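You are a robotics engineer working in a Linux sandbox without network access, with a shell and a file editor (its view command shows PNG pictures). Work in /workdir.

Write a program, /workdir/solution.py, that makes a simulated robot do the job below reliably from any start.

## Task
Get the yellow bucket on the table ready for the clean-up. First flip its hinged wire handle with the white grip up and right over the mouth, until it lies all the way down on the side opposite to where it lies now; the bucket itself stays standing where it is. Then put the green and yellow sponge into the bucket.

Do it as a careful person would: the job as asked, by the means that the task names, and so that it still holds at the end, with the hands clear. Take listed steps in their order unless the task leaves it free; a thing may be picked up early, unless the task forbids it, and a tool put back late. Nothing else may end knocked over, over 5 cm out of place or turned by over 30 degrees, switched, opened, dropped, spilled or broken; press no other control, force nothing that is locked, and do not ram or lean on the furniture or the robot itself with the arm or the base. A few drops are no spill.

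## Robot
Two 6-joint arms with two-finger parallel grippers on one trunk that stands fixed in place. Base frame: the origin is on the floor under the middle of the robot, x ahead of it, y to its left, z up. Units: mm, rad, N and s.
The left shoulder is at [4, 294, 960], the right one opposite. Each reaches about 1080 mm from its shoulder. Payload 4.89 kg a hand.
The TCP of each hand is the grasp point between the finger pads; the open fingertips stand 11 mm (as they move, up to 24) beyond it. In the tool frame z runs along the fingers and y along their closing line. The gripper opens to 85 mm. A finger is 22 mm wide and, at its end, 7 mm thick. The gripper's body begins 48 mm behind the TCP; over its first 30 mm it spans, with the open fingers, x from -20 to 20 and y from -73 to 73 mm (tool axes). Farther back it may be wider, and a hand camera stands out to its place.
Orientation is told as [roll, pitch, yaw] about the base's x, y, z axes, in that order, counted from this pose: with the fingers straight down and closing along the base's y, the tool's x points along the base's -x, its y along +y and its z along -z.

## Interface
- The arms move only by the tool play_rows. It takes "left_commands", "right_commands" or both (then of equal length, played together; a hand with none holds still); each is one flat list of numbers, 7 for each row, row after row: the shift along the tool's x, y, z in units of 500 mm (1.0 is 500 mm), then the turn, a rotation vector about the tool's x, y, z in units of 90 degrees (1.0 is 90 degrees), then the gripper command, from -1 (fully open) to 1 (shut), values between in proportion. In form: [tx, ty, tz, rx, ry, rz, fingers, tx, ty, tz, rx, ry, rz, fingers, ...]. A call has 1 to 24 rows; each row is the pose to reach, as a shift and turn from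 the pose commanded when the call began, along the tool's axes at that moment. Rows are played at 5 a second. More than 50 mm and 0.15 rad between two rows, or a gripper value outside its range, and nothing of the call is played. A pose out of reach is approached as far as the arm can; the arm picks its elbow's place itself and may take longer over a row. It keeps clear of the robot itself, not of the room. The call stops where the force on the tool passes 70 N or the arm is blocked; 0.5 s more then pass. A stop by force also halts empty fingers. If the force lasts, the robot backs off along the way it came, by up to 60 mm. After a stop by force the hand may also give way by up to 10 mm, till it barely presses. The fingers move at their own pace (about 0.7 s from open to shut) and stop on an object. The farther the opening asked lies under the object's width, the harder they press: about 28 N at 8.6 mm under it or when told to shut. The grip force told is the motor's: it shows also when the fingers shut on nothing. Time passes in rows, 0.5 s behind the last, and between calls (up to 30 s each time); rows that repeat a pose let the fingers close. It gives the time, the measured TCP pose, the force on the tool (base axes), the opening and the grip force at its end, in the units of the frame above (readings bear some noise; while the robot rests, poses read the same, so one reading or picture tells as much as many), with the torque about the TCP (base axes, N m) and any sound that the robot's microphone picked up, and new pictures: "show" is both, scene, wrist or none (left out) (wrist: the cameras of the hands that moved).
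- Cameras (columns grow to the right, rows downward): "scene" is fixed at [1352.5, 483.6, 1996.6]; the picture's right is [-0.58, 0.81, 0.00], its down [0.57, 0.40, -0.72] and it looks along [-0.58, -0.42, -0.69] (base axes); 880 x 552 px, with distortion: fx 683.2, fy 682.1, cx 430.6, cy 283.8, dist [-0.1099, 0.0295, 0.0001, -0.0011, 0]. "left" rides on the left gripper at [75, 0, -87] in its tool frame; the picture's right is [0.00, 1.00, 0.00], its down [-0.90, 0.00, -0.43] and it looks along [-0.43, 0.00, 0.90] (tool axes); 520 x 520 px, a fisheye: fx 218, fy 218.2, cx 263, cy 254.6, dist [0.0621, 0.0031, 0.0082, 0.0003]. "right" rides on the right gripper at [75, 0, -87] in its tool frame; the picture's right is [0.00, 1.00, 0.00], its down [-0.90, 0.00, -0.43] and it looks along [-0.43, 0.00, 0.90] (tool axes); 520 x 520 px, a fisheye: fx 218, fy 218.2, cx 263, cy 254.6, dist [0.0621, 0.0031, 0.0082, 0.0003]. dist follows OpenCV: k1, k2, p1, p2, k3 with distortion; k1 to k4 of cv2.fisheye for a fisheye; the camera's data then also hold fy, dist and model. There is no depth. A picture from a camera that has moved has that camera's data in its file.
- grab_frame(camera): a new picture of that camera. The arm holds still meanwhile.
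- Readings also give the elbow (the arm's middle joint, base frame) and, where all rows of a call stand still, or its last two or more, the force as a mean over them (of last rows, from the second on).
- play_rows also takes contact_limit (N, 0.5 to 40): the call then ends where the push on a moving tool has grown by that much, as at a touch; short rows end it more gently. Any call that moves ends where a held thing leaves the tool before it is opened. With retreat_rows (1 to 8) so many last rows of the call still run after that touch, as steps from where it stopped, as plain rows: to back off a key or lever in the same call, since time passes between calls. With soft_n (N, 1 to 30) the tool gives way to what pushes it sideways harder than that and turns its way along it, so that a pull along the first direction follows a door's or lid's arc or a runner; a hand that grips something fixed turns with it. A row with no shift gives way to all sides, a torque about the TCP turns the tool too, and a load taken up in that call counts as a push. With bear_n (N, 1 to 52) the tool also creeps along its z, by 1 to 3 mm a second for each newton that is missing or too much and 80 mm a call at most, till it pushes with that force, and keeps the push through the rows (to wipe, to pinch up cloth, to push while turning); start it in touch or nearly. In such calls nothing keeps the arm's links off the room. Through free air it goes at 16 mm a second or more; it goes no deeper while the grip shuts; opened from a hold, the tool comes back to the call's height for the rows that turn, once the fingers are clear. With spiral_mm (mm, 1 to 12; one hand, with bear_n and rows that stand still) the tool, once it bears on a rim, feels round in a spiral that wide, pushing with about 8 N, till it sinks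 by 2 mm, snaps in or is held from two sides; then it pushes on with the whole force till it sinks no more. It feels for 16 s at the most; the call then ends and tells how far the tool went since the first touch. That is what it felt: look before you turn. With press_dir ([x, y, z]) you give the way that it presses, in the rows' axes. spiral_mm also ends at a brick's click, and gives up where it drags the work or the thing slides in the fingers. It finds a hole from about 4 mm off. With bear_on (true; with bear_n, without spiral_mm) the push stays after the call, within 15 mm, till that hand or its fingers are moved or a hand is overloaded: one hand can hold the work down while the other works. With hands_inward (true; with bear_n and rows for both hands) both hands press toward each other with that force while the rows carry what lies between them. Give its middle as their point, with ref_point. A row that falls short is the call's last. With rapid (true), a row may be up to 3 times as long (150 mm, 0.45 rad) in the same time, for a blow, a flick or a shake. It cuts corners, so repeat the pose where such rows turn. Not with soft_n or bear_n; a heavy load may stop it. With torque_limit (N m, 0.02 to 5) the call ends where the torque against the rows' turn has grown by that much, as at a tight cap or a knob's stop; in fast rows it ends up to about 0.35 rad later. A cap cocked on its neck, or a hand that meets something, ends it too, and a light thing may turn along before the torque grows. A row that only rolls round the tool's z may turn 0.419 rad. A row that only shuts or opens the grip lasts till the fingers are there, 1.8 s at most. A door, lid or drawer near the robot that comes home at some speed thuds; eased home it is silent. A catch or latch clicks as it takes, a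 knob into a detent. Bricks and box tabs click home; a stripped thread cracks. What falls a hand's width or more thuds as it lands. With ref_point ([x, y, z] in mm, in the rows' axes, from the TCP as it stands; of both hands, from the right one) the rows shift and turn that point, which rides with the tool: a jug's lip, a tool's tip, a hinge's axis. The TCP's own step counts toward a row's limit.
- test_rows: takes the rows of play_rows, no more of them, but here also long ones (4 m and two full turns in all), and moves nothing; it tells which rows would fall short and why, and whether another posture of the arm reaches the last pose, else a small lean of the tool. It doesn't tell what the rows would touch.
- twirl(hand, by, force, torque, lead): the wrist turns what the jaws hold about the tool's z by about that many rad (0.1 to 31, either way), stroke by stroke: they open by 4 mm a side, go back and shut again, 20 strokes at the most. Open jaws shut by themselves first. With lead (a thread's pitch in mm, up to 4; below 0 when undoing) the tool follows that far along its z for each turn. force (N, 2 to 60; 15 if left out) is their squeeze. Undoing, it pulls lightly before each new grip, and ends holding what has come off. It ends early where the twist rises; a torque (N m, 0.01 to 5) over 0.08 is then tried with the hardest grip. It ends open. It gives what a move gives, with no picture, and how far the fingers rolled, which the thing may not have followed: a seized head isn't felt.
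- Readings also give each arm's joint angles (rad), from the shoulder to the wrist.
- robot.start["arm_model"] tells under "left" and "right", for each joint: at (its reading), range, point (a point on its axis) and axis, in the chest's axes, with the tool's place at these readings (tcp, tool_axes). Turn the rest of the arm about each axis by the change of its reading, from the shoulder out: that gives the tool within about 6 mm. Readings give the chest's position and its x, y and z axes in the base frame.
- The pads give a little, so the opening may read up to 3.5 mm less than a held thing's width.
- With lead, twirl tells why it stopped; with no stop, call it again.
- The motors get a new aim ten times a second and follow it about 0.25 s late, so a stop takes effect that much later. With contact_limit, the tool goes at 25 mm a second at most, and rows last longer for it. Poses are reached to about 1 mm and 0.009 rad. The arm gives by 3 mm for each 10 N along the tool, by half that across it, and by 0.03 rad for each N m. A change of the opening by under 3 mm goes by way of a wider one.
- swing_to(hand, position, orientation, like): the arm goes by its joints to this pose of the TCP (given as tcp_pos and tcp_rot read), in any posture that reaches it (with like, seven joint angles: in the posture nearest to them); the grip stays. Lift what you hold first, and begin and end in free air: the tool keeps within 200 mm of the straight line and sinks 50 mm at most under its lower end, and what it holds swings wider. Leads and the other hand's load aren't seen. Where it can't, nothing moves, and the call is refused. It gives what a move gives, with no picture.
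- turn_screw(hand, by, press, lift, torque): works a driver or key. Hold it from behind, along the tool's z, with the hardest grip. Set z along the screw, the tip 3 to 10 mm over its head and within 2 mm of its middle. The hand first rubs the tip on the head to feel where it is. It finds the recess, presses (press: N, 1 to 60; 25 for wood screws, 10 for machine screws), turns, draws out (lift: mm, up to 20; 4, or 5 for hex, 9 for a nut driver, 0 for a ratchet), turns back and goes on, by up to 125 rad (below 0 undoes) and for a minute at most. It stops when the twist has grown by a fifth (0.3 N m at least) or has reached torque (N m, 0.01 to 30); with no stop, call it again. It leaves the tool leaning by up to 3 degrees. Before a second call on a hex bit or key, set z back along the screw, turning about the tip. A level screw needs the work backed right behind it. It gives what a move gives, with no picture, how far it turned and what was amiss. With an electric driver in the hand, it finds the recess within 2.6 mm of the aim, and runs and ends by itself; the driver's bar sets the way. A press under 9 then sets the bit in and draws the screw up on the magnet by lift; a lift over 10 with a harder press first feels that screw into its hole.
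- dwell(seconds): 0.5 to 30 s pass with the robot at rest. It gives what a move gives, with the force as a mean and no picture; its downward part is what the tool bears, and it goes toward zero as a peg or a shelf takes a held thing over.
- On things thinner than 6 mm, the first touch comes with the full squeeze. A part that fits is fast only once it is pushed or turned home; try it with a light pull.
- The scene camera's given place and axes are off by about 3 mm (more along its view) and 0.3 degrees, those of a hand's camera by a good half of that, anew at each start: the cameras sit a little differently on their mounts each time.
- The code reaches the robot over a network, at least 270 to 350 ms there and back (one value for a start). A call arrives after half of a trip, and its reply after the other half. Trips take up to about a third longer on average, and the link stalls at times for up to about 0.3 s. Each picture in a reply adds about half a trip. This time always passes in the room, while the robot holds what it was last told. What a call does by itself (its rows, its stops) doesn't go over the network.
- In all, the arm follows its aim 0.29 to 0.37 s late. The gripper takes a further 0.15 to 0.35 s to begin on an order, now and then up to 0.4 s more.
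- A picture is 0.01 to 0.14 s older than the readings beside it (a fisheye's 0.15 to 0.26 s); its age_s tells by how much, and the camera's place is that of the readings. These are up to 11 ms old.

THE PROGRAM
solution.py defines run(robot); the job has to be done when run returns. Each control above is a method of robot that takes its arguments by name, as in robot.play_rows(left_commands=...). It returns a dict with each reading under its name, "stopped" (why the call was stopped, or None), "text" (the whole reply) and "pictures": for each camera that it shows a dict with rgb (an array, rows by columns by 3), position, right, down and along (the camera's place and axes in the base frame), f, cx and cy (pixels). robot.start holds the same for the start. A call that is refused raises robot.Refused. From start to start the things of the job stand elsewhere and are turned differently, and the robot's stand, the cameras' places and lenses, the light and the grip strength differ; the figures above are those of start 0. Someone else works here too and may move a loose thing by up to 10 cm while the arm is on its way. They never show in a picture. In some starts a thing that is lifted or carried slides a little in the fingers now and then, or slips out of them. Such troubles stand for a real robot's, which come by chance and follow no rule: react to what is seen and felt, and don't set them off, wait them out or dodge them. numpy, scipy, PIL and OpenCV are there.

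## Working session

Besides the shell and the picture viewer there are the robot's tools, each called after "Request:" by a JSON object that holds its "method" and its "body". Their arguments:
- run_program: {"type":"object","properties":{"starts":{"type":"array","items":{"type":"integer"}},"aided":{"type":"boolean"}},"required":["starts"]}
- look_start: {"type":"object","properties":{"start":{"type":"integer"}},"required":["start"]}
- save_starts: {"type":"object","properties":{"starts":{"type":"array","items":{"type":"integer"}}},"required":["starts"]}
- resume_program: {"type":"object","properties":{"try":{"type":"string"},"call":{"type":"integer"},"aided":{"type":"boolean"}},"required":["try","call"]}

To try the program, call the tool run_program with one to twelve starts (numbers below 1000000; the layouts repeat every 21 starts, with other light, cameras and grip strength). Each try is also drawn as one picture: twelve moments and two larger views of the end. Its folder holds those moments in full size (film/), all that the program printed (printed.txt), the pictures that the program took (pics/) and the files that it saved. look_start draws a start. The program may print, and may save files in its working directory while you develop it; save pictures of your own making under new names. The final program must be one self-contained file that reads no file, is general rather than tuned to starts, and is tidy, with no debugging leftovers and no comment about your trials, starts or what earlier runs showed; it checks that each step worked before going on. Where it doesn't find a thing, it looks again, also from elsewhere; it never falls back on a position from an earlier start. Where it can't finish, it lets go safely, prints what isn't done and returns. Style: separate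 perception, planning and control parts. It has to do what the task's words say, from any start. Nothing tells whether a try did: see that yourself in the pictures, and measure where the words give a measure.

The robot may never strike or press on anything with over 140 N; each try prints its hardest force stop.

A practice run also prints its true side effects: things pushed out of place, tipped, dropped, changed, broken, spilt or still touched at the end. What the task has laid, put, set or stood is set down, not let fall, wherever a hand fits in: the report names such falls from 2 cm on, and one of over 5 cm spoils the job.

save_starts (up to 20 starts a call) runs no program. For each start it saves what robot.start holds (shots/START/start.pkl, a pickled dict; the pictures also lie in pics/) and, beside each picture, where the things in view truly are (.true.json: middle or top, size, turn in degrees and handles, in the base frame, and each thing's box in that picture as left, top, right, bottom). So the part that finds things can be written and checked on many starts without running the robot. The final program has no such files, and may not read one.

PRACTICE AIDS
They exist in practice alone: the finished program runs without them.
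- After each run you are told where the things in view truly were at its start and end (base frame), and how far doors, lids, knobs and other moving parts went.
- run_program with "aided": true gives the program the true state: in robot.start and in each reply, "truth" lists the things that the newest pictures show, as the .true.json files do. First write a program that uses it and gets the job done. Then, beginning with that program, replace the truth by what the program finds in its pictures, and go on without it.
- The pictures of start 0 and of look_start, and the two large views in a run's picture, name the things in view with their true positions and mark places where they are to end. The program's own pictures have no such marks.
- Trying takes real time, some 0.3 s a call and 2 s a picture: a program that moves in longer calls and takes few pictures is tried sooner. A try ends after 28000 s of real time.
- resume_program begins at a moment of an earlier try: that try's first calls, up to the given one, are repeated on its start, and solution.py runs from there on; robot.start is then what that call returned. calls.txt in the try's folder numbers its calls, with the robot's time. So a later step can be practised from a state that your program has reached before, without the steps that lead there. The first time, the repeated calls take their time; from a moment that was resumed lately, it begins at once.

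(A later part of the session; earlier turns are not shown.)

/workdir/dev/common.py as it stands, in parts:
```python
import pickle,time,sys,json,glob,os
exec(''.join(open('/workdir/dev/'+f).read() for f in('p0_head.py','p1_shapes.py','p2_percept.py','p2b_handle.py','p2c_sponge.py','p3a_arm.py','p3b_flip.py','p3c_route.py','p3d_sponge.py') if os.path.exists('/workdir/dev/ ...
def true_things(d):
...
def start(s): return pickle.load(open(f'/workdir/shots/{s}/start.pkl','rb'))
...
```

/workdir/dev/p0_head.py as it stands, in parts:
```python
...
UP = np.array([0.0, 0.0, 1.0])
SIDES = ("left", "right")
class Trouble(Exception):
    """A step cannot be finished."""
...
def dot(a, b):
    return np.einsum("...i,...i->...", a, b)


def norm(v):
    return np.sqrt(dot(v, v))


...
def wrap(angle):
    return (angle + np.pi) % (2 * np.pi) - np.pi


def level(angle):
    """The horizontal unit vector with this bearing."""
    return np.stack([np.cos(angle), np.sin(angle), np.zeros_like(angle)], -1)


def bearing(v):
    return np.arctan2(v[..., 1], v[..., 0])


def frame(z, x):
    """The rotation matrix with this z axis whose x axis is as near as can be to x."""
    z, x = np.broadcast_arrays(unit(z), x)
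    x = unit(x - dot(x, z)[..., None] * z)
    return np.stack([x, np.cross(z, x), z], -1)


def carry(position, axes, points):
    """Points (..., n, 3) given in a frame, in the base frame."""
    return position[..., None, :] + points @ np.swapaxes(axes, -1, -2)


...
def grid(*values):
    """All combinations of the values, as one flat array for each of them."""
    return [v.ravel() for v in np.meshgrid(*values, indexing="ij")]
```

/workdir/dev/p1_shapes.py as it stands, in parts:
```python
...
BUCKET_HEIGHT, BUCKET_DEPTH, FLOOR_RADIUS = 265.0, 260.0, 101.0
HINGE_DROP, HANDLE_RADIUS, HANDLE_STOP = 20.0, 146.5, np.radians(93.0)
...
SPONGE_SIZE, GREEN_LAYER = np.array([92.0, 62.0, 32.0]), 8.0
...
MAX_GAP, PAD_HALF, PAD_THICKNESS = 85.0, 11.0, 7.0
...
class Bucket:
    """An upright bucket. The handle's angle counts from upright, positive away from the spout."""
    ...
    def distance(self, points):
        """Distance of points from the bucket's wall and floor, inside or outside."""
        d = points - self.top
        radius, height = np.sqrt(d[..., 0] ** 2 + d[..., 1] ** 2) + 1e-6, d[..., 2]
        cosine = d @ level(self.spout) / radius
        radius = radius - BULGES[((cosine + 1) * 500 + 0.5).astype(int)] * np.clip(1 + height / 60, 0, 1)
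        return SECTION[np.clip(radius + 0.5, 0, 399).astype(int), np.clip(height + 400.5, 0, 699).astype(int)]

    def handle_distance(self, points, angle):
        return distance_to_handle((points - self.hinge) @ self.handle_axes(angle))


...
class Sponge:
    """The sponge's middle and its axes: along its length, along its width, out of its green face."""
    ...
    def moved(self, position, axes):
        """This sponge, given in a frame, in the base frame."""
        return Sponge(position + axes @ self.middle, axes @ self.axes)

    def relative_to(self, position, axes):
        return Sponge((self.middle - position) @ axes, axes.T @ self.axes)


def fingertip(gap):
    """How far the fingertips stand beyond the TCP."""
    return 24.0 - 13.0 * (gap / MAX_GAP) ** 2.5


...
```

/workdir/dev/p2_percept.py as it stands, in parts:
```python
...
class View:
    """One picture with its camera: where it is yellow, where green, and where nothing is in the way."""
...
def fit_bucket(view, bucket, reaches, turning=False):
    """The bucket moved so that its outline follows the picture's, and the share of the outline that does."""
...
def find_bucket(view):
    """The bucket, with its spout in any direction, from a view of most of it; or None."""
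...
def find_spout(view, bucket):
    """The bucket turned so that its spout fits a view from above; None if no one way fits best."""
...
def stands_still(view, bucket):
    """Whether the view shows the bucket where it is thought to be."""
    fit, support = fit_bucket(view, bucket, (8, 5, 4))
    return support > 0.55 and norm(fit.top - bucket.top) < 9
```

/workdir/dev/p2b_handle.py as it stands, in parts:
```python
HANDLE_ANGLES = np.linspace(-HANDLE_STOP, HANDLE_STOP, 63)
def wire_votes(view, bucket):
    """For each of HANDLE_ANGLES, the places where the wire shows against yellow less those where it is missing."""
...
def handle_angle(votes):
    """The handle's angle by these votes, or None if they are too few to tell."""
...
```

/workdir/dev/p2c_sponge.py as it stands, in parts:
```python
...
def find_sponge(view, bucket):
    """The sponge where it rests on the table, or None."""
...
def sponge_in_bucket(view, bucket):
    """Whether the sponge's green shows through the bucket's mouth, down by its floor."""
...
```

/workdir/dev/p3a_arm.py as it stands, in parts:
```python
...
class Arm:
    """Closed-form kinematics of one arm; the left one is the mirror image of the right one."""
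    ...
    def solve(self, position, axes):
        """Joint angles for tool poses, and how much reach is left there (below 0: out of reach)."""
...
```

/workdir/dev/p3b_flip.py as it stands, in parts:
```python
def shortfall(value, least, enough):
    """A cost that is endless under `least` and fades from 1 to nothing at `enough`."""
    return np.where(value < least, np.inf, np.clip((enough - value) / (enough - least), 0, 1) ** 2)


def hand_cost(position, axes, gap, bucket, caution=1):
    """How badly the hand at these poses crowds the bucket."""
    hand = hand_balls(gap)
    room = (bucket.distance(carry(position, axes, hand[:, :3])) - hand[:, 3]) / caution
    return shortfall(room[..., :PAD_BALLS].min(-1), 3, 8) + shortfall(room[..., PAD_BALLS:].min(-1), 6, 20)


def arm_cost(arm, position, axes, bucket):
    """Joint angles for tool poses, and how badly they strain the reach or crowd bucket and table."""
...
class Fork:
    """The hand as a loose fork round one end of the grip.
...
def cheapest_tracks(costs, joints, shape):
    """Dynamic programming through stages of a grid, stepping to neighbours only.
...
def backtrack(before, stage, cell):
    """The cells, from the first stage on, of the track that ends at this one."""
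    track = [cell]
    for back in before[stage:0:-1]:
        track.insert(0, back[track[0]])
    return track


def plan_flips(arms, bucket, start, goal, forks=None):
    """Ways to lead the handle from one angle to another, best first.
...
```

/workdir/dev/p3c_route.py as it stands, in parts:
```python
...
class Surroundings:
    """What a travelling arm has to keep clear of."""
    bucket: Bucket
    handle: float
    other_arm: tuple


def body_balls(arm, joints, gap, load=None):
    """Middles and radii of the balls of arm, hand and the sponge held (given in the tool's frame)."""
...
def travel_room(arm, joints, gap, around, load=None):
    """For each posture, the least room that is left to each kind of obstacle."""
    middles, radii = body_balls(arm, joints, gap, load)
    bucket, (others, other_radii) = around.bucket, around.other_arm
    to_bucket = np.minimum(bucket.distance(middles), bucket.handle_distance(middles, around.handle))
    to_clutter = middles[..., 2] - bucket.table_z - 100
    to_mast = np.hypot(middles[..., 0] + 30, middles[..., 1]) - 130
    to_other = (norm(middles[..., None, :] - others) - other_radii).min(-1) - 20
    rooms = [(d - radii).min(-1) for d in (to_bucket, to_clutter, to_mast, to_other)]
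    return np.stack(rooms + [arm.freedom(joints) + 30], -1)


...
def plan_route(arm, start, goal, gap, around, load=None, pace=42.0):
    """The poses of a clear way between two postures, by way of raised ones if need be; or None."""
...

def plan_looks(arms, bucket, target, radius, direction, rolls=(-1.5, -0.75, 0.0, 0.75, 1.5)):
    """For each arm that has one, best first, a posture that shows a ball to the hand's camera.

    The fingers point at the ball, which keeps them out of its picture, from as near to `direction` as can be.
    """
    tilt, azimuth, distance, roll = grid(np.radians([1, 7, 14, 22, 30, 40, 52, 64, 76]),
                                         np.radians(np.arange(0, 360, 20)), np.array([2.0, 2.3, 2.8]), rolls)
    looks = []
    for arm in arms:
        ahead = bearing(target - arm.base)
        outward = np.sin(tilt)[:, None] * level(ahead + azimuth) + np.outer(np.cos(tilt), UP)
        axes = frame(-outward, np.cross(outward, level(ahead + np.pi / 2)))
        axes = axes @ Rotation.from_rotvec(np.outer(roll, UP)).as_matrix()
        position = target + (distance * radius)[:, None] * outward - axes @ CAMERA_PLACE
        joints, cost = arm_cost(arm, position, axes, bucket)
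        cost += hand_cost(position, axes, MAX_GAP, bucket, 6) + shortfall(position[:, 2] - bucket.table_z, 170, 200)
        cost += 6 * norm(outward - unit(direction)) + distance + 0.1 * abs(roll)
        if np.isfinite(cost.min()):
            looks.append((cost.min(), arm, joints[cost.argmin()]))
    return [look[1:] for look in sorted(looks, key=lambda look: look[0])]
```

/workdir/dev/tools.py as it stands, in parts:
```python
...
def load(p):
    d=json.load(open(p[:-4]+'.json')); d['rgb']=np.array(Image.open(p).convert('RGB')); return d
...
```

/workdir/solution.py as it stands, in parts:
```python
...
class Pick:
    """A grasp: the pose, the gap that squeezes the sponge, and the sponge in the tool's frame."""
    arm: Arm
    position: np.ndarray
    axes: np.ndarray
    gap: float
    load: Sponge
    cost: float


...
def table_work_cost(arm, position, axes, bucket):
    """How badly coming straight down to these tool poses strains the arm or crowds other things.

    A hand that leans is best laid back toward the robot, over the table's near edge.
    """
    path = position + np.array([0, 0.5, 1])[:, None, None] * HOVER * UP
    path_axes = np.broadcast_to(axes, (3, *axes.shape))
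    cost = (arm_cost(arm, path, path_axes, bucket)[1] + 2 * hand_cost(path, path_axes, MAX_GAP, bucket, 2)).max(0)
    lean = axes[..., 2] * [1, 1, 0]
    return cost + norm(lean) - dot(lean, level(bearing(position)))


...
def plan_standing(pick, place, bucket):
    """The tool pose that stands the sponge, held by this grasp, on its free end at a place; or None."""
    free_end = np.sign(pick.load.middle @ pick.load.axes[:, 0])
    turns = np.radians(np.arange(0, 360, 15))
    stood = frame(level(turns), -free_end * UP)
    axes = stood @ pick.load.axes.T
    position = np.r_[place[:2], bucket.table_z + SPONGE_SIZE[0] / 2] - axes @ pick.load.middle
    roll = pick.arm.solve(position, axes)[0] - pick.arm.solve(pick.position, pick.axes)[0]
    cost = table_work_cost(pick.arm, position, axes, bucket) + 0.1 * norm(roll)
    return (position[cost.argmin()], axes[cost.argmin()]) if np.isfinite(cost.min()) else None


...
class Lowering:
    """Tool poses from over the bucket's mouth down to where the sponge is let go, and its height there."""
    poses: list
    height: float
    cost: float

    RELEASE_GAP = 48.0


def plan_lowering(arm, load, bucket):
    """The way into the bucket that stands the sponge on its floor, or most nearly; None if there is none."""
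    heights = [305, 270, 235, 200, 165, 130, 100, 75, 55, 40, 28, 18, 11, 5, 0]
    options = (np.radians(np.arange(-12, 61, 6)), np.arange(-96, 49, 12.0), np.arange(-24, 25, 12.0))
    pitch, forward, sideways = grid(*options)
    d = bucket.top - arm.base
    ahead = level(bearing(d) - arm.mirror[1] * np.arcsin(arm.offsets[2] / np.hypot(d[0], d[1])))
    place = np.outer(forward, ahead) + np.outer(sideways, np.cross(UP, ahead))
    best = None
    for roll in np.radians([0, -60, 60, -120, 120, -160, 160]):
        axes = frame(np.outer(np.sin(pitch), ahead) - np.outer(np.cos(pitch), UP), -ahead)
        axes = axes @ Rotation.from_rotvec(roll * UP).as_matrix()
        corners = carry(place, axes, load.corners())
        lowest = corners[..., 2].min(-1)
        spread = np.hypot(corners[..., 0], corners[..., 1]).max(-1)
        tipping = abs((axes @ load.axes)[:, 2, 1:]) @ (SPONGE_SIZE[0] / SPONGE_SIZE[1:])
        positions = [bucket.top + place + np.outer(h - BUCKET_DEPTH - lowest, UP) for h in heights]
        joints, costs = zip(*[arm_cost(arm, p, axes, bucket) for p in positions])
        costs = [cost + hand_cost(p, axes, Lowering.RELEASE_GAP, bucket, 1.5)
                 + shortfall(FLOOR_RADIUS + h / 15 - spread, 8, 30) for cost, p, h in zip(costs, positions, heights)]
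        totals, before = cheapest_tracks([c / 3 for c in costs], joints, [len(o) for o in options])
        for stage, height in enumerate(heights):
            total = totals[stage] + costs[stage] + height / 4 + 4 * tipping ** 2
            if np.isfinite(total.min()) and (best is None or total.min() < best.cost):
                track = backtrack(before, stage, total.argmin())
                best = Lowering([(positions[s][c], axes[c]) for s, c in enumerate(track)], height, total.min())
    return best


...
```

```bash
cd /workdir/dev; python - <<'E'
s=open('p3c_route.py').read()
s=s.replace('''    """What a travelling arm has to keep clear of."""
    bucket: Bucket
    handle: float
    other_arm: tuple
''','''    """What a travelling arm has to keep clear of; clutter is the height allowed for things on the table."""
    bucket: Bucket
    handle_angles: list
    other_arm: tuple
    clutter: float
''')
s=s.replace('''    to_bucket = np.minimum(bucket.distance(middles), bucket.handle_distance(middles, around.handle))
    to_clutter = middles[..., 2] - bucket.table_z - 100
''','''    to_handle = np.min([bucket.handle_distance(middles, angle) for angle in around.handle_angles], 0)
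    to_bucket = np.minimum(bucket.distance(middles), to_handle)
    to_clutter = middles[..., 2] - bucket.table_z - around.clutter
''')
s=s.replace('''def plan_looks(arms, bucket, target, radius, direction, rolls=(-1.5, -0.75, 0.0, 0.75, 1.5)):''','''def plan_looks(arms, bucket, target, radius, direction, rolls):''')
open('p3c_route.py','w').write(s)
E
cat > p3d_sponge.py <<'E'
HOVER, SQUEEZE = 100.0, 0.58


@dataclass
class Pick:
    """A grasp: the pose, the gap that squeezes the sponge, and the sponge in the tool's frame."""
    arm: Arm
    position: np.ndarray
    axes: np.ndarray
    gap: float
    load: Sponge
    cost: float

    def miss(self, sponge):
        """By what shift and turn a sponge lies off the one that this grasp is for; None if on another face."""
        meant = self.load.moved(self.position, self.axes)
        if meant.upright_axis != sponge.upright_axis:
            return None
        flat = (sponge.upright_axis + 1) % 3
        turn = wrap(2 * (bearing(sponge.axes[:, flat]) - bearing(meant.axes[:, flat]))) / 2
        return sponge.middle - meant.middle, turn

    def fits(self, sponge, shift, turn):
        miss = None if sponge is None else self.miss(sponge)
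        return miss is not None and norm(miss[0]) < shift and abs(miss[1]) < turn

    def adjusted(self, sponge):
        """The same grasp on a sponge that lies a little differently."""
        axes = Rotation.from_rotvec(self.miss(sponge)[1] * UP).as_matrix() @ self.axes
        return replace(self, position=sponge.middle - axes @ self.load.middle, axes=axes)


def table_work_cost(arm, position, axes, bucket):
    """How badly coming straight down to these tool poses strains the arm or crowds other things.

    A hand that leans is best laid back toward the robot, over the table's near edge.
    """
    path = position + np.array([0, 0.5, 1])[:, None, None] * HOVER * UP
    path_axes = np.broadcast_to(axes, (3, *axes.shape))
    cost = (arm_cost(arm, path, path_axes, bucket)[1] + 2 * hand_cost(path, path_axes, MAX_GAP, bucket, 2)).max(0)
    lean = axes[..., 2] * [1, 1, 0]
    return cost + norm(lean) - dot(lean, level(bearing(position)))


def plan_picks(arms, sponge, bucket):
    """Grasps at an end of the sponge, best first: from above if it stands, else with the hand leaning back."""
    upright = sponge.upright_axis
    leans, across, along = ([0.0], 2, 1) if upright == 0 else (np.radians([45, 35, 25]), 3 - upright, 0)
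    gap = SQUEEZE * SPONGE_SIZE[across]
    picks = []
    for arm, lean, sign in itertools.product(arms, leans, (-1, 1)):
        ahead = level(bearing(sign * sponge.axes[:, along]))
        axes = frame(np.sin(lean) * ahead - np.cos(lean) * UP, ahead)
        pad = sponge.middle + (SPONGE_SIZE[upright] / 2 - PAD_HALF) * UP
        if lean:
            pad = pad - (SPONGE_SIZE[along] / 2 - 20) * ahead
        position = pad - (fingertip(gap) - PAD_HALF) * axes[:, 2]
        cost = table_work_cost(arm, position[None], axes[None], bucket)[0] + 2 * abs(lean - leans[0])
        if np.isfinite(cost):
            picks.append(Pick(arm, position, axes, gap, sponge.relative_to(position, axes), cost))
    return sorted(picks, key=lambda pick: pick.cost)


def plan_standing(pick, place, bucket):
    """The tool pose that stands the sponge, held by this grasp, on its free end at a place; or None."""
    free_end = np.sign(pick.load.middle @ pick.load.axes[:, 0])
    turns = np.radians(np.arange(0, 360, 15))
    stood = frame(level(turns), -free_end * UP)
    axes = stood @ pick.load.axes.T
    position = np.r_[place[:2], bucket.table_z + SPONGE_SIZE[0] / 2] - axes @ pick.load.middle
    roll = pick.arm.solve(position, axes)[0] - pick.arm.solve(pick.position, pick.axes)[0]
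    cost = table_work_cost(pick.arm, position, axes, bucket) + 0.1 * norm(roll)
    return (position[cost.argmin()], axes[cost.argmin()]) if np.isfinite(cost.min()) else None


@dataclass
class Lowering:
    """Tool poses from over the bucket's mouth down to where the sponge is let go, and its height there."""
    arm: Arm
    poses: list
    height: float
    cost: float

    RELEASE_GAP = 48.0
    LOAD = Sponge((SPONGE_SIZE[0] / 2 - 2 * PAD_HALF + fingertip(SQUEEZE * SPONGE_SIZE[2])) * UP, np.eye(3)[[1, 2, 0]])


def plan_lowering(arm, bucket):
    """The way into the bucket that stands the sponge on its floor, or most nearly; None if there is none."""
    heights = [305, 270, 235, 200, 165, 130, 100, 75, 55, 40, 28, 18, 11, 5, 0]
    options = (np.radians(np.arange(-12, 61, 6)), np.arange(-96, 49, 12.0), np.arange(-24, 25, 12.0))
    pitch, forward, sideways = grid(*options)
    d = bucket.top - arm.base
    ahead = level(bearing(d) - arm.mirror[1] * np.arcsin(arm.offsets[2] / np.hypot(d[0], d[1])))
    place = np.outer(forward, ahead) + np.outer(sideways, np.cross(UP, ahead))
    best = None
    for roll in np.radians([0, -60, 60, -120, 120, -160, 160]):
        axes = frame(np.outer(np.sin(pitch), ahead) - np.outer(np.cos(pitch), UP), -ahead)
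        axes = axes @ Rotation.from_rotvec(roll * UP).as_matrix()
        corners = carry(place, axes, Lowering.LOAD.corners())
        lowest = corners[..., 2].min(-1)
        spread = np.hypot(corners[..., 0], corners[..., 1]).max(-1)
        tipping = abs((axes @ Lowering.LOAD.axes)[:, 2, 1:]) @ (SPONGE_SIZE[0] / SPONGE_SIZE[1:])
        positions = [bucket.top + place + np.outer(h - BUCKET_DEPTH - lowest, UP) for h in heights]
        joints, costs = zip(*[arm_cost(arm, p, axes, bucket) for p in positions])
        costs = [cost + hand_cost(p, axes, Lowering.RELEASE_GAP, bucket, 1.5)
                 + shortfall(FLOOR_RADIUS + h / 15 - spread, 8, 30) for cost, p, h in zip(costs, positions, heights)]
        totals, before = cheapest_tracks([c / 3 for c in costs], joints, [len(o) for o in options])
        for stage, height in enumerate(heights):
            total = totals[stage] + costs[stage] + height / 4 + 4 * tipping ** 2
            if np.isfinite(total.min()) and (best is None or total.min() < best.cost):
                track = backtrack(before, stage, total.argmin())
                best = Lowering(arm, [(positions[s][c], axes[c]) for s, c in enumerate(track)], height, total.min())
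    return best


def plan_sponge_moves(arms, sponge, bucket):
    """Yields grasps, best first, each with its sequel: a Lowering, or the tool pose that stands the sponge up.

    The hand reaches the bucket's floor only with the sponge hanging lengthwise from it, so a sponge
    that lies is first stood on its end, at a place where an arm that gets into the bucket can take it.
    """
    lowerings = sorted(filter(None, (plan_lowering(arm, bucket) for arm in arms)), key=lambda way: way.cost)
    lowerings = [way for way in lowerings if way.height <= max(lowerings[0].height, 12)]
    if sponge.upright_axis == 0:
        yield from ((pick, way) for way in lowerings for pick in plan_picks([way.arm], sponge, bucket))
    picks = plan_picks(arms, sponge, bucket)
    for shift, pick in itertools.product((0, 60, -60, 120, -120, 180, 240, 300), picks):
        pose = plan_standing(pick, sponge.middle + shift * level(bearing(bucket.top - sponge.middle)), bucket)
        if pose and plan_picks([way.arm for way in lowerings], pick.load.moved(*pose), bucket):
            yield pick, pose


E
cat > p4_control.py <<'E'
# ----------------------------------------------------------------------------- control

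def straight(start, goal, step):
    """Waypoints (position, axes, gap) on the line from one waypoint to another."""
    turn = Rotation.from_matrix(start[1].T @ goal[1]).as_rotvec()
    count = int(np.ceil(max(norm(goal[0] - start[0]) / step, norm(turn) / 0.12, 1)))
    return [(start[0] + s * (goal[0] - start[0]), start[1] @ Rotation.from_rotvec(s * turn).as_matrix(), goal[2])
            for s in np.arange(1, count + 1) / count]


def take_view(robot, camera):
    return View(robot.grab_frame(camera=camera)["pictures"][camera])


class Hand:
    """Moves one hand through waypoints (position, axes, gap) and keeps its readings."""
    ROWS, LONGEST_STEP = 24, 48.0

    def __init__(self, robot, side):
        self.robot, self.side = robot, side
        self.arm = Arm(robot.start, side)
        self.reading = robot.start
        self.aim = (*self.pose, MAX_GAP)

    def read(self, name):
        return np.array(self.reading[f"{self.side}_{name}"], float)

    @property
    def pose(self):
        turn = Rotation.from_euler("xyz", self.read("tcp_rot")).as_matrix()
        return self.read("tcp_pos"), turn @ np.diag([-1.0, 1.0, -1.0])

    @property
    def joints(self):
        return self.arm.solve(*self.pose)[0]

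    @property
    def holding(self):
        return self.read("finger_force") > 2

    def view(self):
        return take_view(self.robot, self.side)

    def rows(self, waypoints):
        position, axes, _ = self.aim
        rows = [np.r_[(p - position) @ axes / 500, Rotation.from_matrix(axes.T @ r).as_rotvec() / (np.pi / 2),
                      np.clip(1 - 2 * gap / MAX_GAP, -1, 1)] for p, r, gap in waypoints]
        return {f"{self.side}_commands": np.concatenate(rows).tolist()}

    def follow(self, waypoints, **options):
        """Plays the waypoints. Gives None if the last was reached, else what went wrong."""
        steps = []
        for waypoint in waypoints:
            steps += straight(steps[-1] if steps else self.aim, waypoint, self.LONGEST_STEP)
        calls = -(-len(steps) // self.ROWS)
        for call in range(calls):
            part = steps[call * len(steps) // calls:(call + 1) * len(steps) // calls]
            try:
                self.reading = self.robot.play_rows(**self.rows(part), **options)
            except self.robot.Refused as refusal:
                return str(refusal)
            position, axes = self.pose
            astray = Rotation.from_matrix(axes.T @ part[-1][1]).magnitude()
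            missed = norm(position - part[-1][0]) > 12 or astray > 0.06
            if self.reading["stopped"] or missed:
                self.aim = (position, axes, part[-1][2])
                return self.reading["stopped"] or "the arm fell short of its aim"
            self.aim = part[-1]
        return None

    def go(self, waypoints, **options):
        """Plays the waypoints and comes to rest at the last."""
        failure = self.follow(waypoints + waypoints[-1:], **options)
        if failure:
            raise Trouble(f"{self.side} hand: {failure}")

    def shift(self, by):
        position, axes, gap = self.aim
        self.go(straight(self.aim, (position + by, axes, gap), 25))

    def back_off(self, distance):
        self.shift(-distance * self.aim[1][:, 2])

    def set_gap(self, gap):
        self.go([(*self.aim[:2], gap)])

    def set_down(self, position, axes):
        """Lowers what is held to this pose, or a little less or further, till it is felt to bear."""
        gap = self.aim[2]
        self.go(straight(self.aim, (position + 30 * UP, axes, gap), 25))
        self.follow([(position - 15 * UP, axes, gap)], contact_limit=3)


E
cat > p5_job.py <<'E'
# ----------------------------------------------------------------------------- the job

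class Job:
    """What is known of the things, and the steps that change them. One hand works while the other is parked."""

    def __init__(self, robot):
        self.robot = robot
        self.hands = {side: Hand(robot, side) for side in SIDES}
        self.arms = [hand.arm for hand in self.hands.values()]
        self.hand = self.hands["right"]
        self.bucket = None
        self.bucket_in_scene = None  # as the scene camera has it; None while the bucket is to be measured
        self.handle = self.handle_goal = None
        self.flips_tried = 0
        self.sponge = None
        self.held = None

    def persist(self, step, tries):
        """Repeats a step till it finds its aim reached; after trouble it lets go and goes on."""
        for _ in range(tries):
            try:
                if self.bucket_in_scene is None:
                    self.measure_bucket()
                if step():
                    return
            except Trouble as trouble:
                print(f"Setback: {trouble}.")
                self.let_go()
        raise Trouble("too many setbacks")

    # Getting about

    def move(self, hand, joints, gap=MAX_GAP, clutter=100.0):
        """Takes a hand to a posture. Gives False, without moving, if there is no clear way."""
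        other = self.other(hand)
        angles = HANDLE_ANGLES[1::10] if self.handle is None else [self.handle]
        around = Surroundings(self.bucket, angles, body_balls(other.arm, other.joints, MAX_GAP), clutter)
        route = plan_route(hand.arm, hand.joints, joints, gap, around, self.held and self.held.load)
        if route:
            hand.go(route)
        return route is not None

    def other(self, hand):
        return self.hands[SIDES[1 - SIDES.index(hand.side)]]

    def park(self, hand):
        return norm(hand.joints - Arm.PARKED) < 0.1 or self.move(hand, Arm.PARKED)

    def travel(self, arm, position, axes, gap=MAX_GAP, clutter=100.0):
        """Makes this arm the working one and takes it to a pose. Gives False if there is no clear way."""
        hand = self.hands[arm.side]
        if not (self.park(self.other(hand)) and self.move(hand, arm.solve(position, axes)[0], gap, clutter)):
            return False
        self.hand = hand
        return True

    # Looking

    def scene(self):
        return take_view(self.robot, "scene")

    def look(self, target, radius, direction=UP, rolls=(-1.5, -0.75, 0.0, 0.75, 1.5), arms=None):
        """Yields a hand camera's view of a ball, if an arm gets there."""
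        for arm, joints in plan_looks(arms or self.arms, self.bucket, target, radius, direction, rolls):
            if self.travel(arm, *arm.pose(joints)):
                yield self.hand.view()
                return

    def bucket_views(self):
        yield self.scene()
        yield from (hand.view() for hand in self.hands.values())
        if self.bucket is not None:
            yield from self.look(self.bucket.top, 240)
            return
        for hand in self.hands.values():
            position, axes, gap = hand.aim
            for heading in (0.0, -0.6, 0.6):
                hand.follow([(position, frame(level(heading) - UP, -UP), gap)] * 2)
                yield hand.view()
            hand.follow([(position, axes, gap)])

    def handle_views(self):
        yield self.hand.view()
        yield self.scene()
        near = bearing(-self.bucket.top)
        grip = self.bucket.spout + np.pi * np.array([0, 1])
        for side in sorted(grip, key=lambda side: abs(wrap(side - near))):
            aside = near + np.clip(wrap(side - near), -1.0, 1.0)
            yield from self.look(self.bucket.hinge, 170, level(aside) + 0.6 * UP)

    def sponge_views(self):
        yield self.hand.view()
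        yield self.scene()
        yield from self.look(self.bucket.top, 160)
        spots = [self.sponge.middle] if self.sponge else []
        spots += [650 * level(heading) for heading in (0.0, 0.6, -0.6)]
        spots += [self.bucket.top + 280 * level(bearing(self.bucket.top) + aside) for aside in (1.3, -1.3)]
        for spot in spots:
            yield from self.look(np.r_[spot[:2], self.bucket.table_z], 200)

    def measure_bucket(self):
        """Finds the bucket, then fits it in two views from above, turned half round, whose errors cancel."""
        self.handle = None
        rough = next(filter(None, map(find_bucket, self.bucket_views())), None)
        if rough is None:
            raise Trouble("the bucket is not to be seen")
        self.bucket, fits, arms = rough, [], self.arms
        for roll in (np.pi / 2, -np.pi / 2):
            view = next(self.look(self.bucket.top, 160, rolls=[roll], arms=arms), None)
            rough = view and find_bucket(view)
            fit = rough and find_spout(view, rough)
            if fit is None:
                raise Trouble("the bucket could not be made out from above")
            self.bucket, fits, arms = fit, fits + [fit], [self.hand.arm]
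        turn = wrap(fits[1].spout - fits[0].spout)
        if norm(fits[1].top - fits[0].top) > 16 or abs(turn) > 0.15:
            raise Trouble("two views of the bucket disagree")
        self.bucket = Bucket((fits[0].top + fits[1].top) / 2, fits[0].spout + turn / 2)
        self.bucket_in_scene = fit_bucket(self.scene(), self.bucket, (12, 8, 5, 4))[0]

    def check_bucket(self):
        if not (stands_still(self.hand.view(), self.bucket) or stands_still(self.scene(), self.bucket_in_scene)):
            self.bucket_in_scene = None
            raise Trouble("the bucket is not seen where it was")

    # The handle

    def work_on_handle(self):
        """Gives True if the handle is seen lying on its new side; else flips it."""
        self.check_bucket()
        self.handle = self.read_handle()
        if self.handle_goal is None:
            self.handle_goal = -np.copysign(HANDLE_STOP, self.handle)
        if self.handle == self.handle_goal:
            return True
        flips = plan_flips(self.arms, self.bucket, self.handle, self.handle_goal)
        untried = flips[self.flips_tried:] + flips[:self.flips_tried]
        flip = next((flip for flip in untried if self.travel(flip.arm, *flip.enter[0])), None)
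        if flip is None:
            raise Trouble("no arm gets to the handle")
        self.check_bucket()
        self.lead_handle(flip)
        return False

    def read_handle(self):
        votes = 0
        for view in self.handle_views():
            votes = votes + wire_votes(view, self.bucket)
            angle = handle_angle(votes)
            if angle is not None:
                return angle
        self.bucket_in_scene = None
        raise Trouble("the handle is not to be seen")

    def lead_handle(self, flip):
        self.handle = None
        try:
            self.hand.go(flip.enter[1:], contact_limit=8)
            self.check_bucket()
            self.flips_tried += 1
            self.hand.go(flip.arc)
        except Trouble:
            self.bucket_in_scene = None
            self.hand.back_off(Fork.STANDOFF)
            raise
        self.hand.go(flip.leave)

    # The sponge

    def work_on_sponge(self):
        """Gives True if the sponge is seen in the bucket; else stands it up, or takes it there if it stands."""
        self.check_bucket()
        for view in self.sponge_views():
            if sponge_in_bucket(view, self.bucket):
                return True
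            sponge = find_sponge(view, self.bucket)
            if sponge:
                break
        else:
            raise Trouble("the sponge is not to be seen")
        self.sponge = sponge
        for pick, sequel in plan_sponge_moves(self.arms, sponge, self.bucket):
            if self.travel(pick.arm, pick.position + HOVER * UP, pick.axes):
                break
        else:
            raise Trouble("no arm gets to the sponge")
        self.grasp(pick)
        if isinstance(sequel, Lowering):
            self.lower_into_bucket(sequel)
        else:
            self.stand_up(*sequel)
        return False

    def grasp(self, pick):
        """From over the sponge, takes it where it is now seen."""
        hand = self.hand
        seen = find_sponge(hand.view(), self.bucket)
        if not pick.fits(seen, 25, 0.2):
            raise Trouble("the sponge is not seen where it was")
        pick = pick.adjusted(seen)
        above = (pick.position + HOVER * UP, pick.axes, MAX_GAP)
        failure = hand.follow([above] + [(pick.position, pick.axes, MAX_GAP)] * 2, contact_limit=6)
        if failure or not pick.fits(find_sponge(hand.view(), self.bucket), 8, 0.2):
            hand.go([above])
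            raise Trouble(failure or "the sponge is not seen between the fingers")
        self.held = pick
        hand.set_gap(pick.gap)
        self.check_grip()

    def check_grip(self):
        if not self.hand.holding:
            raise Trouble("the sponge is not felt in the fingers")

    def carry_to(self, position, axes, clutter):
        if not self.travel(self.hand.arm, position, axes, self.held.gap, clutter):
            raise Trouble("there is no clear way with the sponge")
        self.check_grip()

    def stand_up(self, position, axes):
        self.hand.shift(80 * UP)
        self.check_grip()
        self.carry_to(position + 70 * UP, axes, clutter=0.0)
        self.put_down(position, axes)

    def put_down(self, position, axes):
        self.hand.set_down(position, axes)
        self.hand.set_gap(MAX_GAP)
        self.held = None
        self.hand.back_off(45)
        self.hand.shift(40 * UP)

    def lower_into_bucket(self, lowering):
        hand = self.hand
        hand.shift(HOVER * UP)
        self.check_grip()
        self.carry_to(*lowering.poses[0], clutter=100.0)
        self.check_bucket()
        way = [(*pose, self.held.gap) for pose in lowering.poses]
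        end, axes, gap = way[-1]
        fast = [waypoint for waypoint in way if waypoint[0][2] > end[2] + 35]
        slow = way[len(fast):] + [(end - 6 * UP, axes, gap)]
        failure = hand.follow(fast) or hand.follow(slow, contact_limit=3)
        height = hand.pose[0][2]
        if height < end[2] + 25 or not hand.holding:
            hand.set_gap(Lowering.RELEASE_GAP)
            self.held = None
        hand.go([(position, axes, hand.aim[2]) for position, axes, _ in way[::-1] if position[2] > height + 2])
        if self.held:
            self.bucket_in_scene = None
            raise Trouble(f"on the way into the bucket: {failure}")
        hand.set_gap(MAX_GAP)

    # Letting go

    def let_go(self):
        """Puts a sponge that is still held back where it was taken, and opens the hand."""
        hand, pick = self.hand, self.held
        if pick is None:
            return
        if hand.holding and self.travel(pick.arm, pick.position + HOVER * UP, pick.axes, pick.gap, clutter=50.0):
            self.put_down(pick.position, pick.axes)
        elif not hand.holding:
            self.held = None
            hand.set_gap(MAX_GAP)
            hand.shift(max(pick.position[2] + HOVER - hand.aim[0][2], 0) * UP)

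    def clear_hands(self):
        self.let_go()
        if self.bucket is not None and self.held is None:
            self.park(self.hand)


def run(robot):
    job = Job(robot)
    steps = [("flipping the handle", job.work_on_handle, 7), ("putting the sponge in", job.work_on_sponge, 14)]
    try:
        while steps:
            job.persist(*steps[0][1:])
            print(f"Done: {steps.pop(0)[0]}.")
    except Trouble as trouble:
        print(f"Not done: {' and '.join(step[0] for step in steps)} ({trouble}).")
    try:
        job.clear_hands()
    except Trouble as trouble:
        print(f"Not done: clearing the hands ({trouble}).")
E
cat > build.sh <<'E'
cd /workdir/dev; cat p0_head.py p1_shapes.py p2_percept.py p2b_handle.py p2c_sponge.py > ../solution.py; printf '\n\n' >> ../solution.py
cat p3a_arm.py p3b_flip.py p3c_route.py p3d_sponge.py p4_control.py p5_job.py "$@" >> ../solution.py
E
sh build.sh; cd ..; python -c "
import solution as s
print(s.Lowering.LOAD)
import numpy as np; print(np.linalg.det(s.Lowering.LOAD.axes))"; python -m pyflakes solution.py; awk 'length>120' solution.py
```

```text
Sponge(middle=array([ 0.        ,  0.        , 47.71037172]), axes=array([[0., 1., 0.],
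       [0., 0., 1.],
       [1., 0., 0.]]))
1.0
python3.13: No module named pyflakes
```

Request:
{"method": "run_program", "body": {"starts": [100,101,102,103,104,105]}}

```text
start 100: the program ran to its end; ended at 154 s after 61 calls; force stops 0; side effects: none; picture: runs/019_start100/film.png
truly, at the start (base frame, mm): bucket handle middle [836.0, -224.0, 1018.0], turned to 93.0 degrees (shut 93.0, open -93.0); sponge middle [716.0, 105.0, 796.0]; bucket middle [910.0, -114.0, 912.0], turned -34.0 degrees
truly, at the end (base frame, mm): bucket handle middle [984.0, -3.0, 1018.0], turned to -93.0 degrees (shut 93.0, open -93.0); sponge middle [893.0, -130.0, 832.0]; bucket middle [910.0, -113.0, 912.0], turned -34.0 degrees
truly, parts that move: bucket handle turns from 93 (shut) to -93 (open) degrees: 93 at the start, -93 to 93 on the way, -93 at the end
Done: flipping the handle.
Done: putting the sponge in.

start 101: the program ran to its end; ended at 162 s after 66 calls; force stops 0; side effects: none; picture: runs/019_start101/film.png
truly, at the start (base frame, mm): bucket handle middle [762.0, -71.0, 1018.0], turned to 93.0 degrees (shut 93.0, open -93.0); sponge middle [426.0, 433.0, 796.0]; bucket middle [850.0, 29.0, 912.0], turned -42.0 degrees
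truly, at the end (base frame, mm): bucket handle middle [938.0, 128.0, 1018.0], turned to -93.0 degrees (shut 93.0, open -93.0); sponge middle [821.0, 37.0, 831.0]; bucket middle [850.0, 29.0, 912.0], turned -41.0 degrees
truly, parts that move: bucket handle turns from 93 (shut) to -93 (open) degrees: 93 at the start, -93 to 93 on the way, -93 at the end
Done: flipping the handle.
Done: putting the sponge in.

start 102: the program ran to its end; ended at 162 s after 59 calls; force stops 0; side effects: none; picture: runs/019_start102/film.png
truly, at the start (base frame, mm): bucket handle middle [1009.0, -120.0, 1018.0], turned to 93.0 degrees (shut 93.0, open -93.0); sponge middle [660.0, 111.0, 796.0]; bucket middle [909.0, -33.0, 912.0], turned 49.0 degrees
truly, at the end (base frame, mm): bucket handle middle [808.0, 55.0, 1018.0], turned to -93.0 degrees (shut 93.0, open -93.0); sponge middle [901.0, -44.0, 831.0]; bucket middle [908.0, -33.0, 912.0], turned 49.0 degrees
truly, parts that move: bucket handle turns from 93 (shut) to -93 (open) degrees: 93 at the start, -93 to 93 on the way, -93 at the end
Done: flipping the handle.
Done: putting the sponge in.

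start 103: the program ran to its end; ended at 146 s after 57 calls; force stops 0; side effects: none; picture: runs/019_start103/film.png
truly, at the start (base frame, mm): bucket handle middle [710.0, 25.0, 1018.0], turned to 93.0 degrees (shut 93.0, open -93.0); sponge middle [342.0, 241.0, 796.0]; bucket middle [829.0, -33.0, 912.0], turned -116.0 degrees
truly, at the end (base frame, mm): bucket handle middle [949.0, -91.0, 1018.0], turned to -93.0 degrees (shut 93.0, open -93.0); sponge middle [798.0, -58.0, 831.0]; bucket middle [830.0, -33.0, 912.0], turned -116.0 degrees
truly, parts that move: bucket handle turns from 93 (shut) to -93 (open) degrees: 93 at the start, -93 to 93 on the way, -93 at the end
Done: flipping the handle.
Done: putting the sponge in.

start 104: the program ran to its end; ended at 158 s after 60 calls; force stops 0; side effects: none; picture: runs/019_start104/film.png
truly, at the start (base frame, mm): bucket handle middle [780.0, -52.0, 1018.0], turned to 93.0 degrees (shut 93.0, open -93.0); sponge middle [605.0, 175.0, 796.0]; bucket middle [905.0, -96.0, 912.0], turned -109.0 degrees
truly, at the end (base frame, mm): bucket handle middle [1030.0, -141.0, 1018.0], turned to -93.0 degrees (shut 93.0, open -93.0); sponge middle [886.0, -113.0, 831.0]; bucket middle [905.0, -96.0, 912.0], turned -110.0 degrees
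truly, parts that move: bucket handle turns from 93 (shut) to -93 (open) degrees: 93 at the start, -93 to 93 on the way, -93 at the end
Done: flipping the handle.
Done: putting the sponge in.

start 105: the program ran to its end; ended at 134 s after 56 calls; force stops 0; side effects: none; picture: runs/019_start105/film.png
truly, at the start (base frame, mm): bucket handle middle [930.0, -232.0, 1018.0], turned to 93.0 degrees (shut 93.0, open -93.0); sponge middle [500.0, 244.0, 796.0]; bucket middle [838.0, -136.0, 912.0], turned 44.0 degrees
truly, at the end (base frame, mm): bucket handle middle [746.0, -41.0, 1018.0], turned to -93.0 degrees (shut 93.0, open -93.0); sponge middle [808.0, -157.0, 831.0]; bucket middle [838.0, -136.0, 912.0], turned 44.0 degrees
truly, parts that move: bucket handle turns from 93 (shut) to -93 (open) degrees: 93 at the start, -93 to 93 on the way, -93 at the end
Done: flipping the handle.
Done: putting the sponge in.
```

View /workdir/runs/019_start101/film.png

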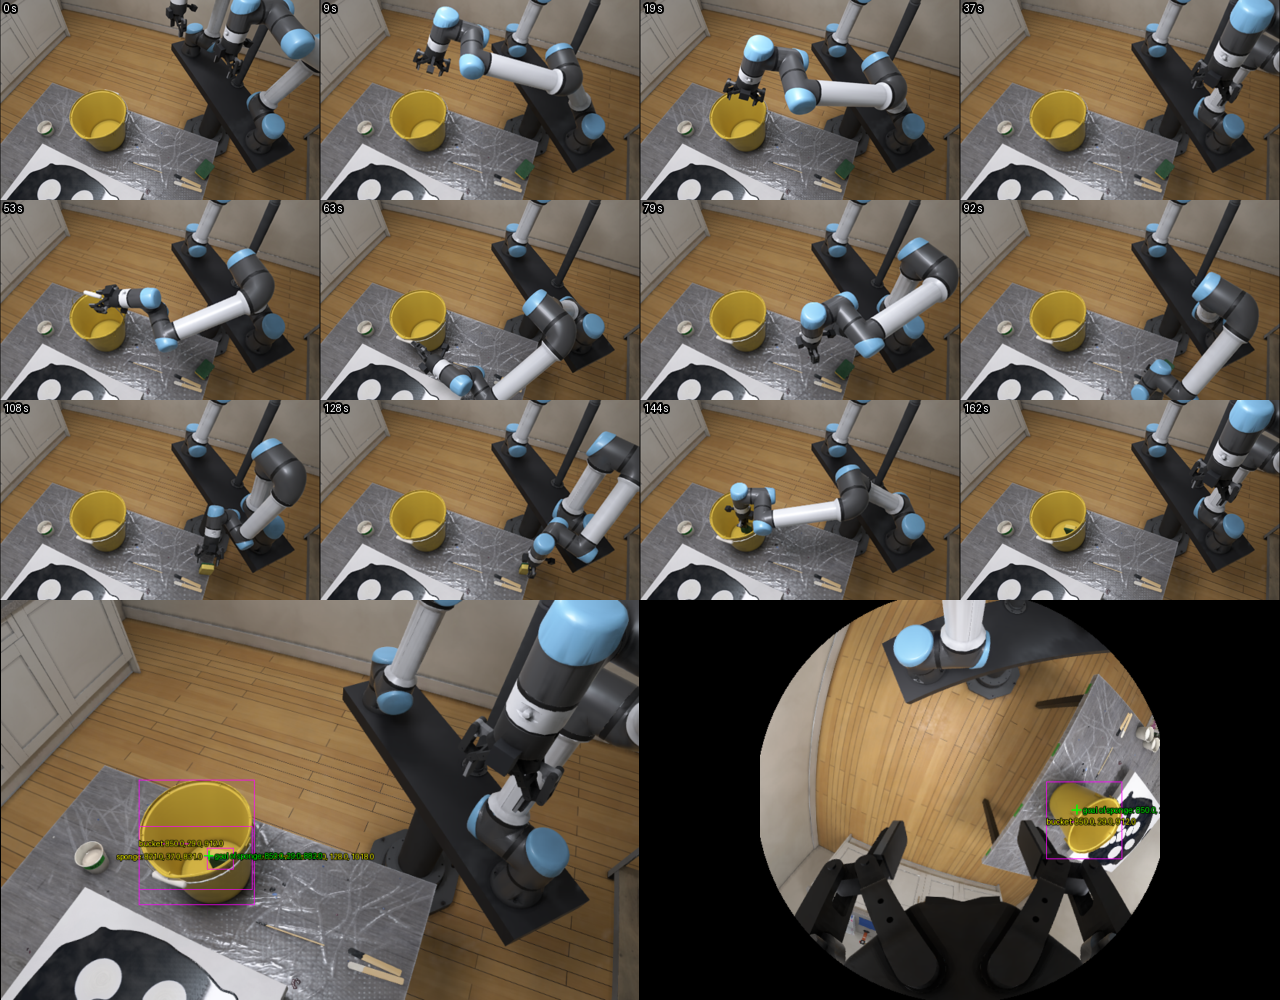

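```bash
cd /workdir; cp solution.py dev/solution_v1.py; cut -c1-170 runs/019_start101/calls.txt; ls runs/019_start101 runs/019_start101/pics | head -70
```

```text
1 0.2 s grab_frame
2 3.6 s play_rows
3 8.6 s play_rows
4 8.9 s grab_frame
5 13.6 s play_rows
6 17.4 s play_rows
7 17.7 s grab_frame
8 18.8 s grab_frame
9 19.5 s grab_frame
10 20.0 s grab_frame
11 20.8 s grab_frame
12 25.0 s play_rows
13 29.3 s play_rows
14 29.6 s grab_frame
15 36.5 s play_rows
16 42.4 s play_rows
17 42.8 s grab_frame
18 46.4 s play_rows
19 46.7 s grab_frame
20 52.5 s play_rows
21 58.1 s play_rows
22 60.2 s play_rows
23 60.6 s grab_frame
24 61.1 s grab_frame
25 61.8 s grab_frame
26 62.4 s grab_frame
27 63.0 s grab_frame
28 67.1 s play_rows
29 70.6 s play_rows
30 71.0 s grab_frame
31 73.7 s play_rows
32 74.0 s grab_frame
33 79.0 s play_rows
34 79.3 s grab_frame
35 85.6 s play_rows
36 85.9 s grab_frame
37 91.7 s play_rows
38 92.0 s grab_frame
39 94.5 s play_rows
40 96.5 s play_rows
41 101.2 s play_rows
42 102.8 s play_rows
43 105.5 s play_rows
44 107.7 s play_rows
45 109.2 s play_rows
46 110.8 s play_rows
47 111.1 s grab_frame
48 111.7 s grab_frame
49 112.3 s grab_frame
50 121.1 s play_rows
51 121.4 s grab_frame
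52 127.3 s play_rows
53 127.6 s grab_frame
54 130.4 s play_rows
55 132.4 s play_rows
56 136.4 s play_rows
57 140.4 s play_rows
58 140.7 s grab_frame
59 143.9 s play_rows
60 147.7 s play_rows
61 149.4 s play_rows
62 153.6 s play_rows
63 155.6 s play_rows
64 155.9 s grab_frame
65 156.5 s grab_frame
66 161.8 s play_rows
runs/019_start101:
calls.txt
film
film.png
pics
printed.txt
solution.py

runs/019_start101/pics:
000_left.json
000_left.png
000_right.json
000_right.png
000_scene.json
000_scene.png
001_scene.json
001_scene.png
005_left.json
005_left.png
009_left.json
009_left.png
010_scene.json
010_scene.png
011_left.json
011_left.png
012_left.json
012_left.png
013_scene.json
013_scene.png
017_right.json
017_right.png
022_left.json
022_left.png
024_left.json
024_left.png
030_left.json
030_left.png
031_left.json
031_left.png
032_left.json
032_left.png
033_left.json
033_left.png
034_scene.json
034_scene.png
038_left.json
038_left.png
040_left.json
040_left.png
043_left.json
043_left.png
046_left.json
046_left.png
049_left.json
049_left.png
060_left.json
060_left.png
061_scene.json
061_scene.png
062_left.json
062_left.png
065_left.json
065_left.png
067_left.json
067_left.png
074_left.json
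074_left.png
082_left.json
082_left.png
083_left.json
```

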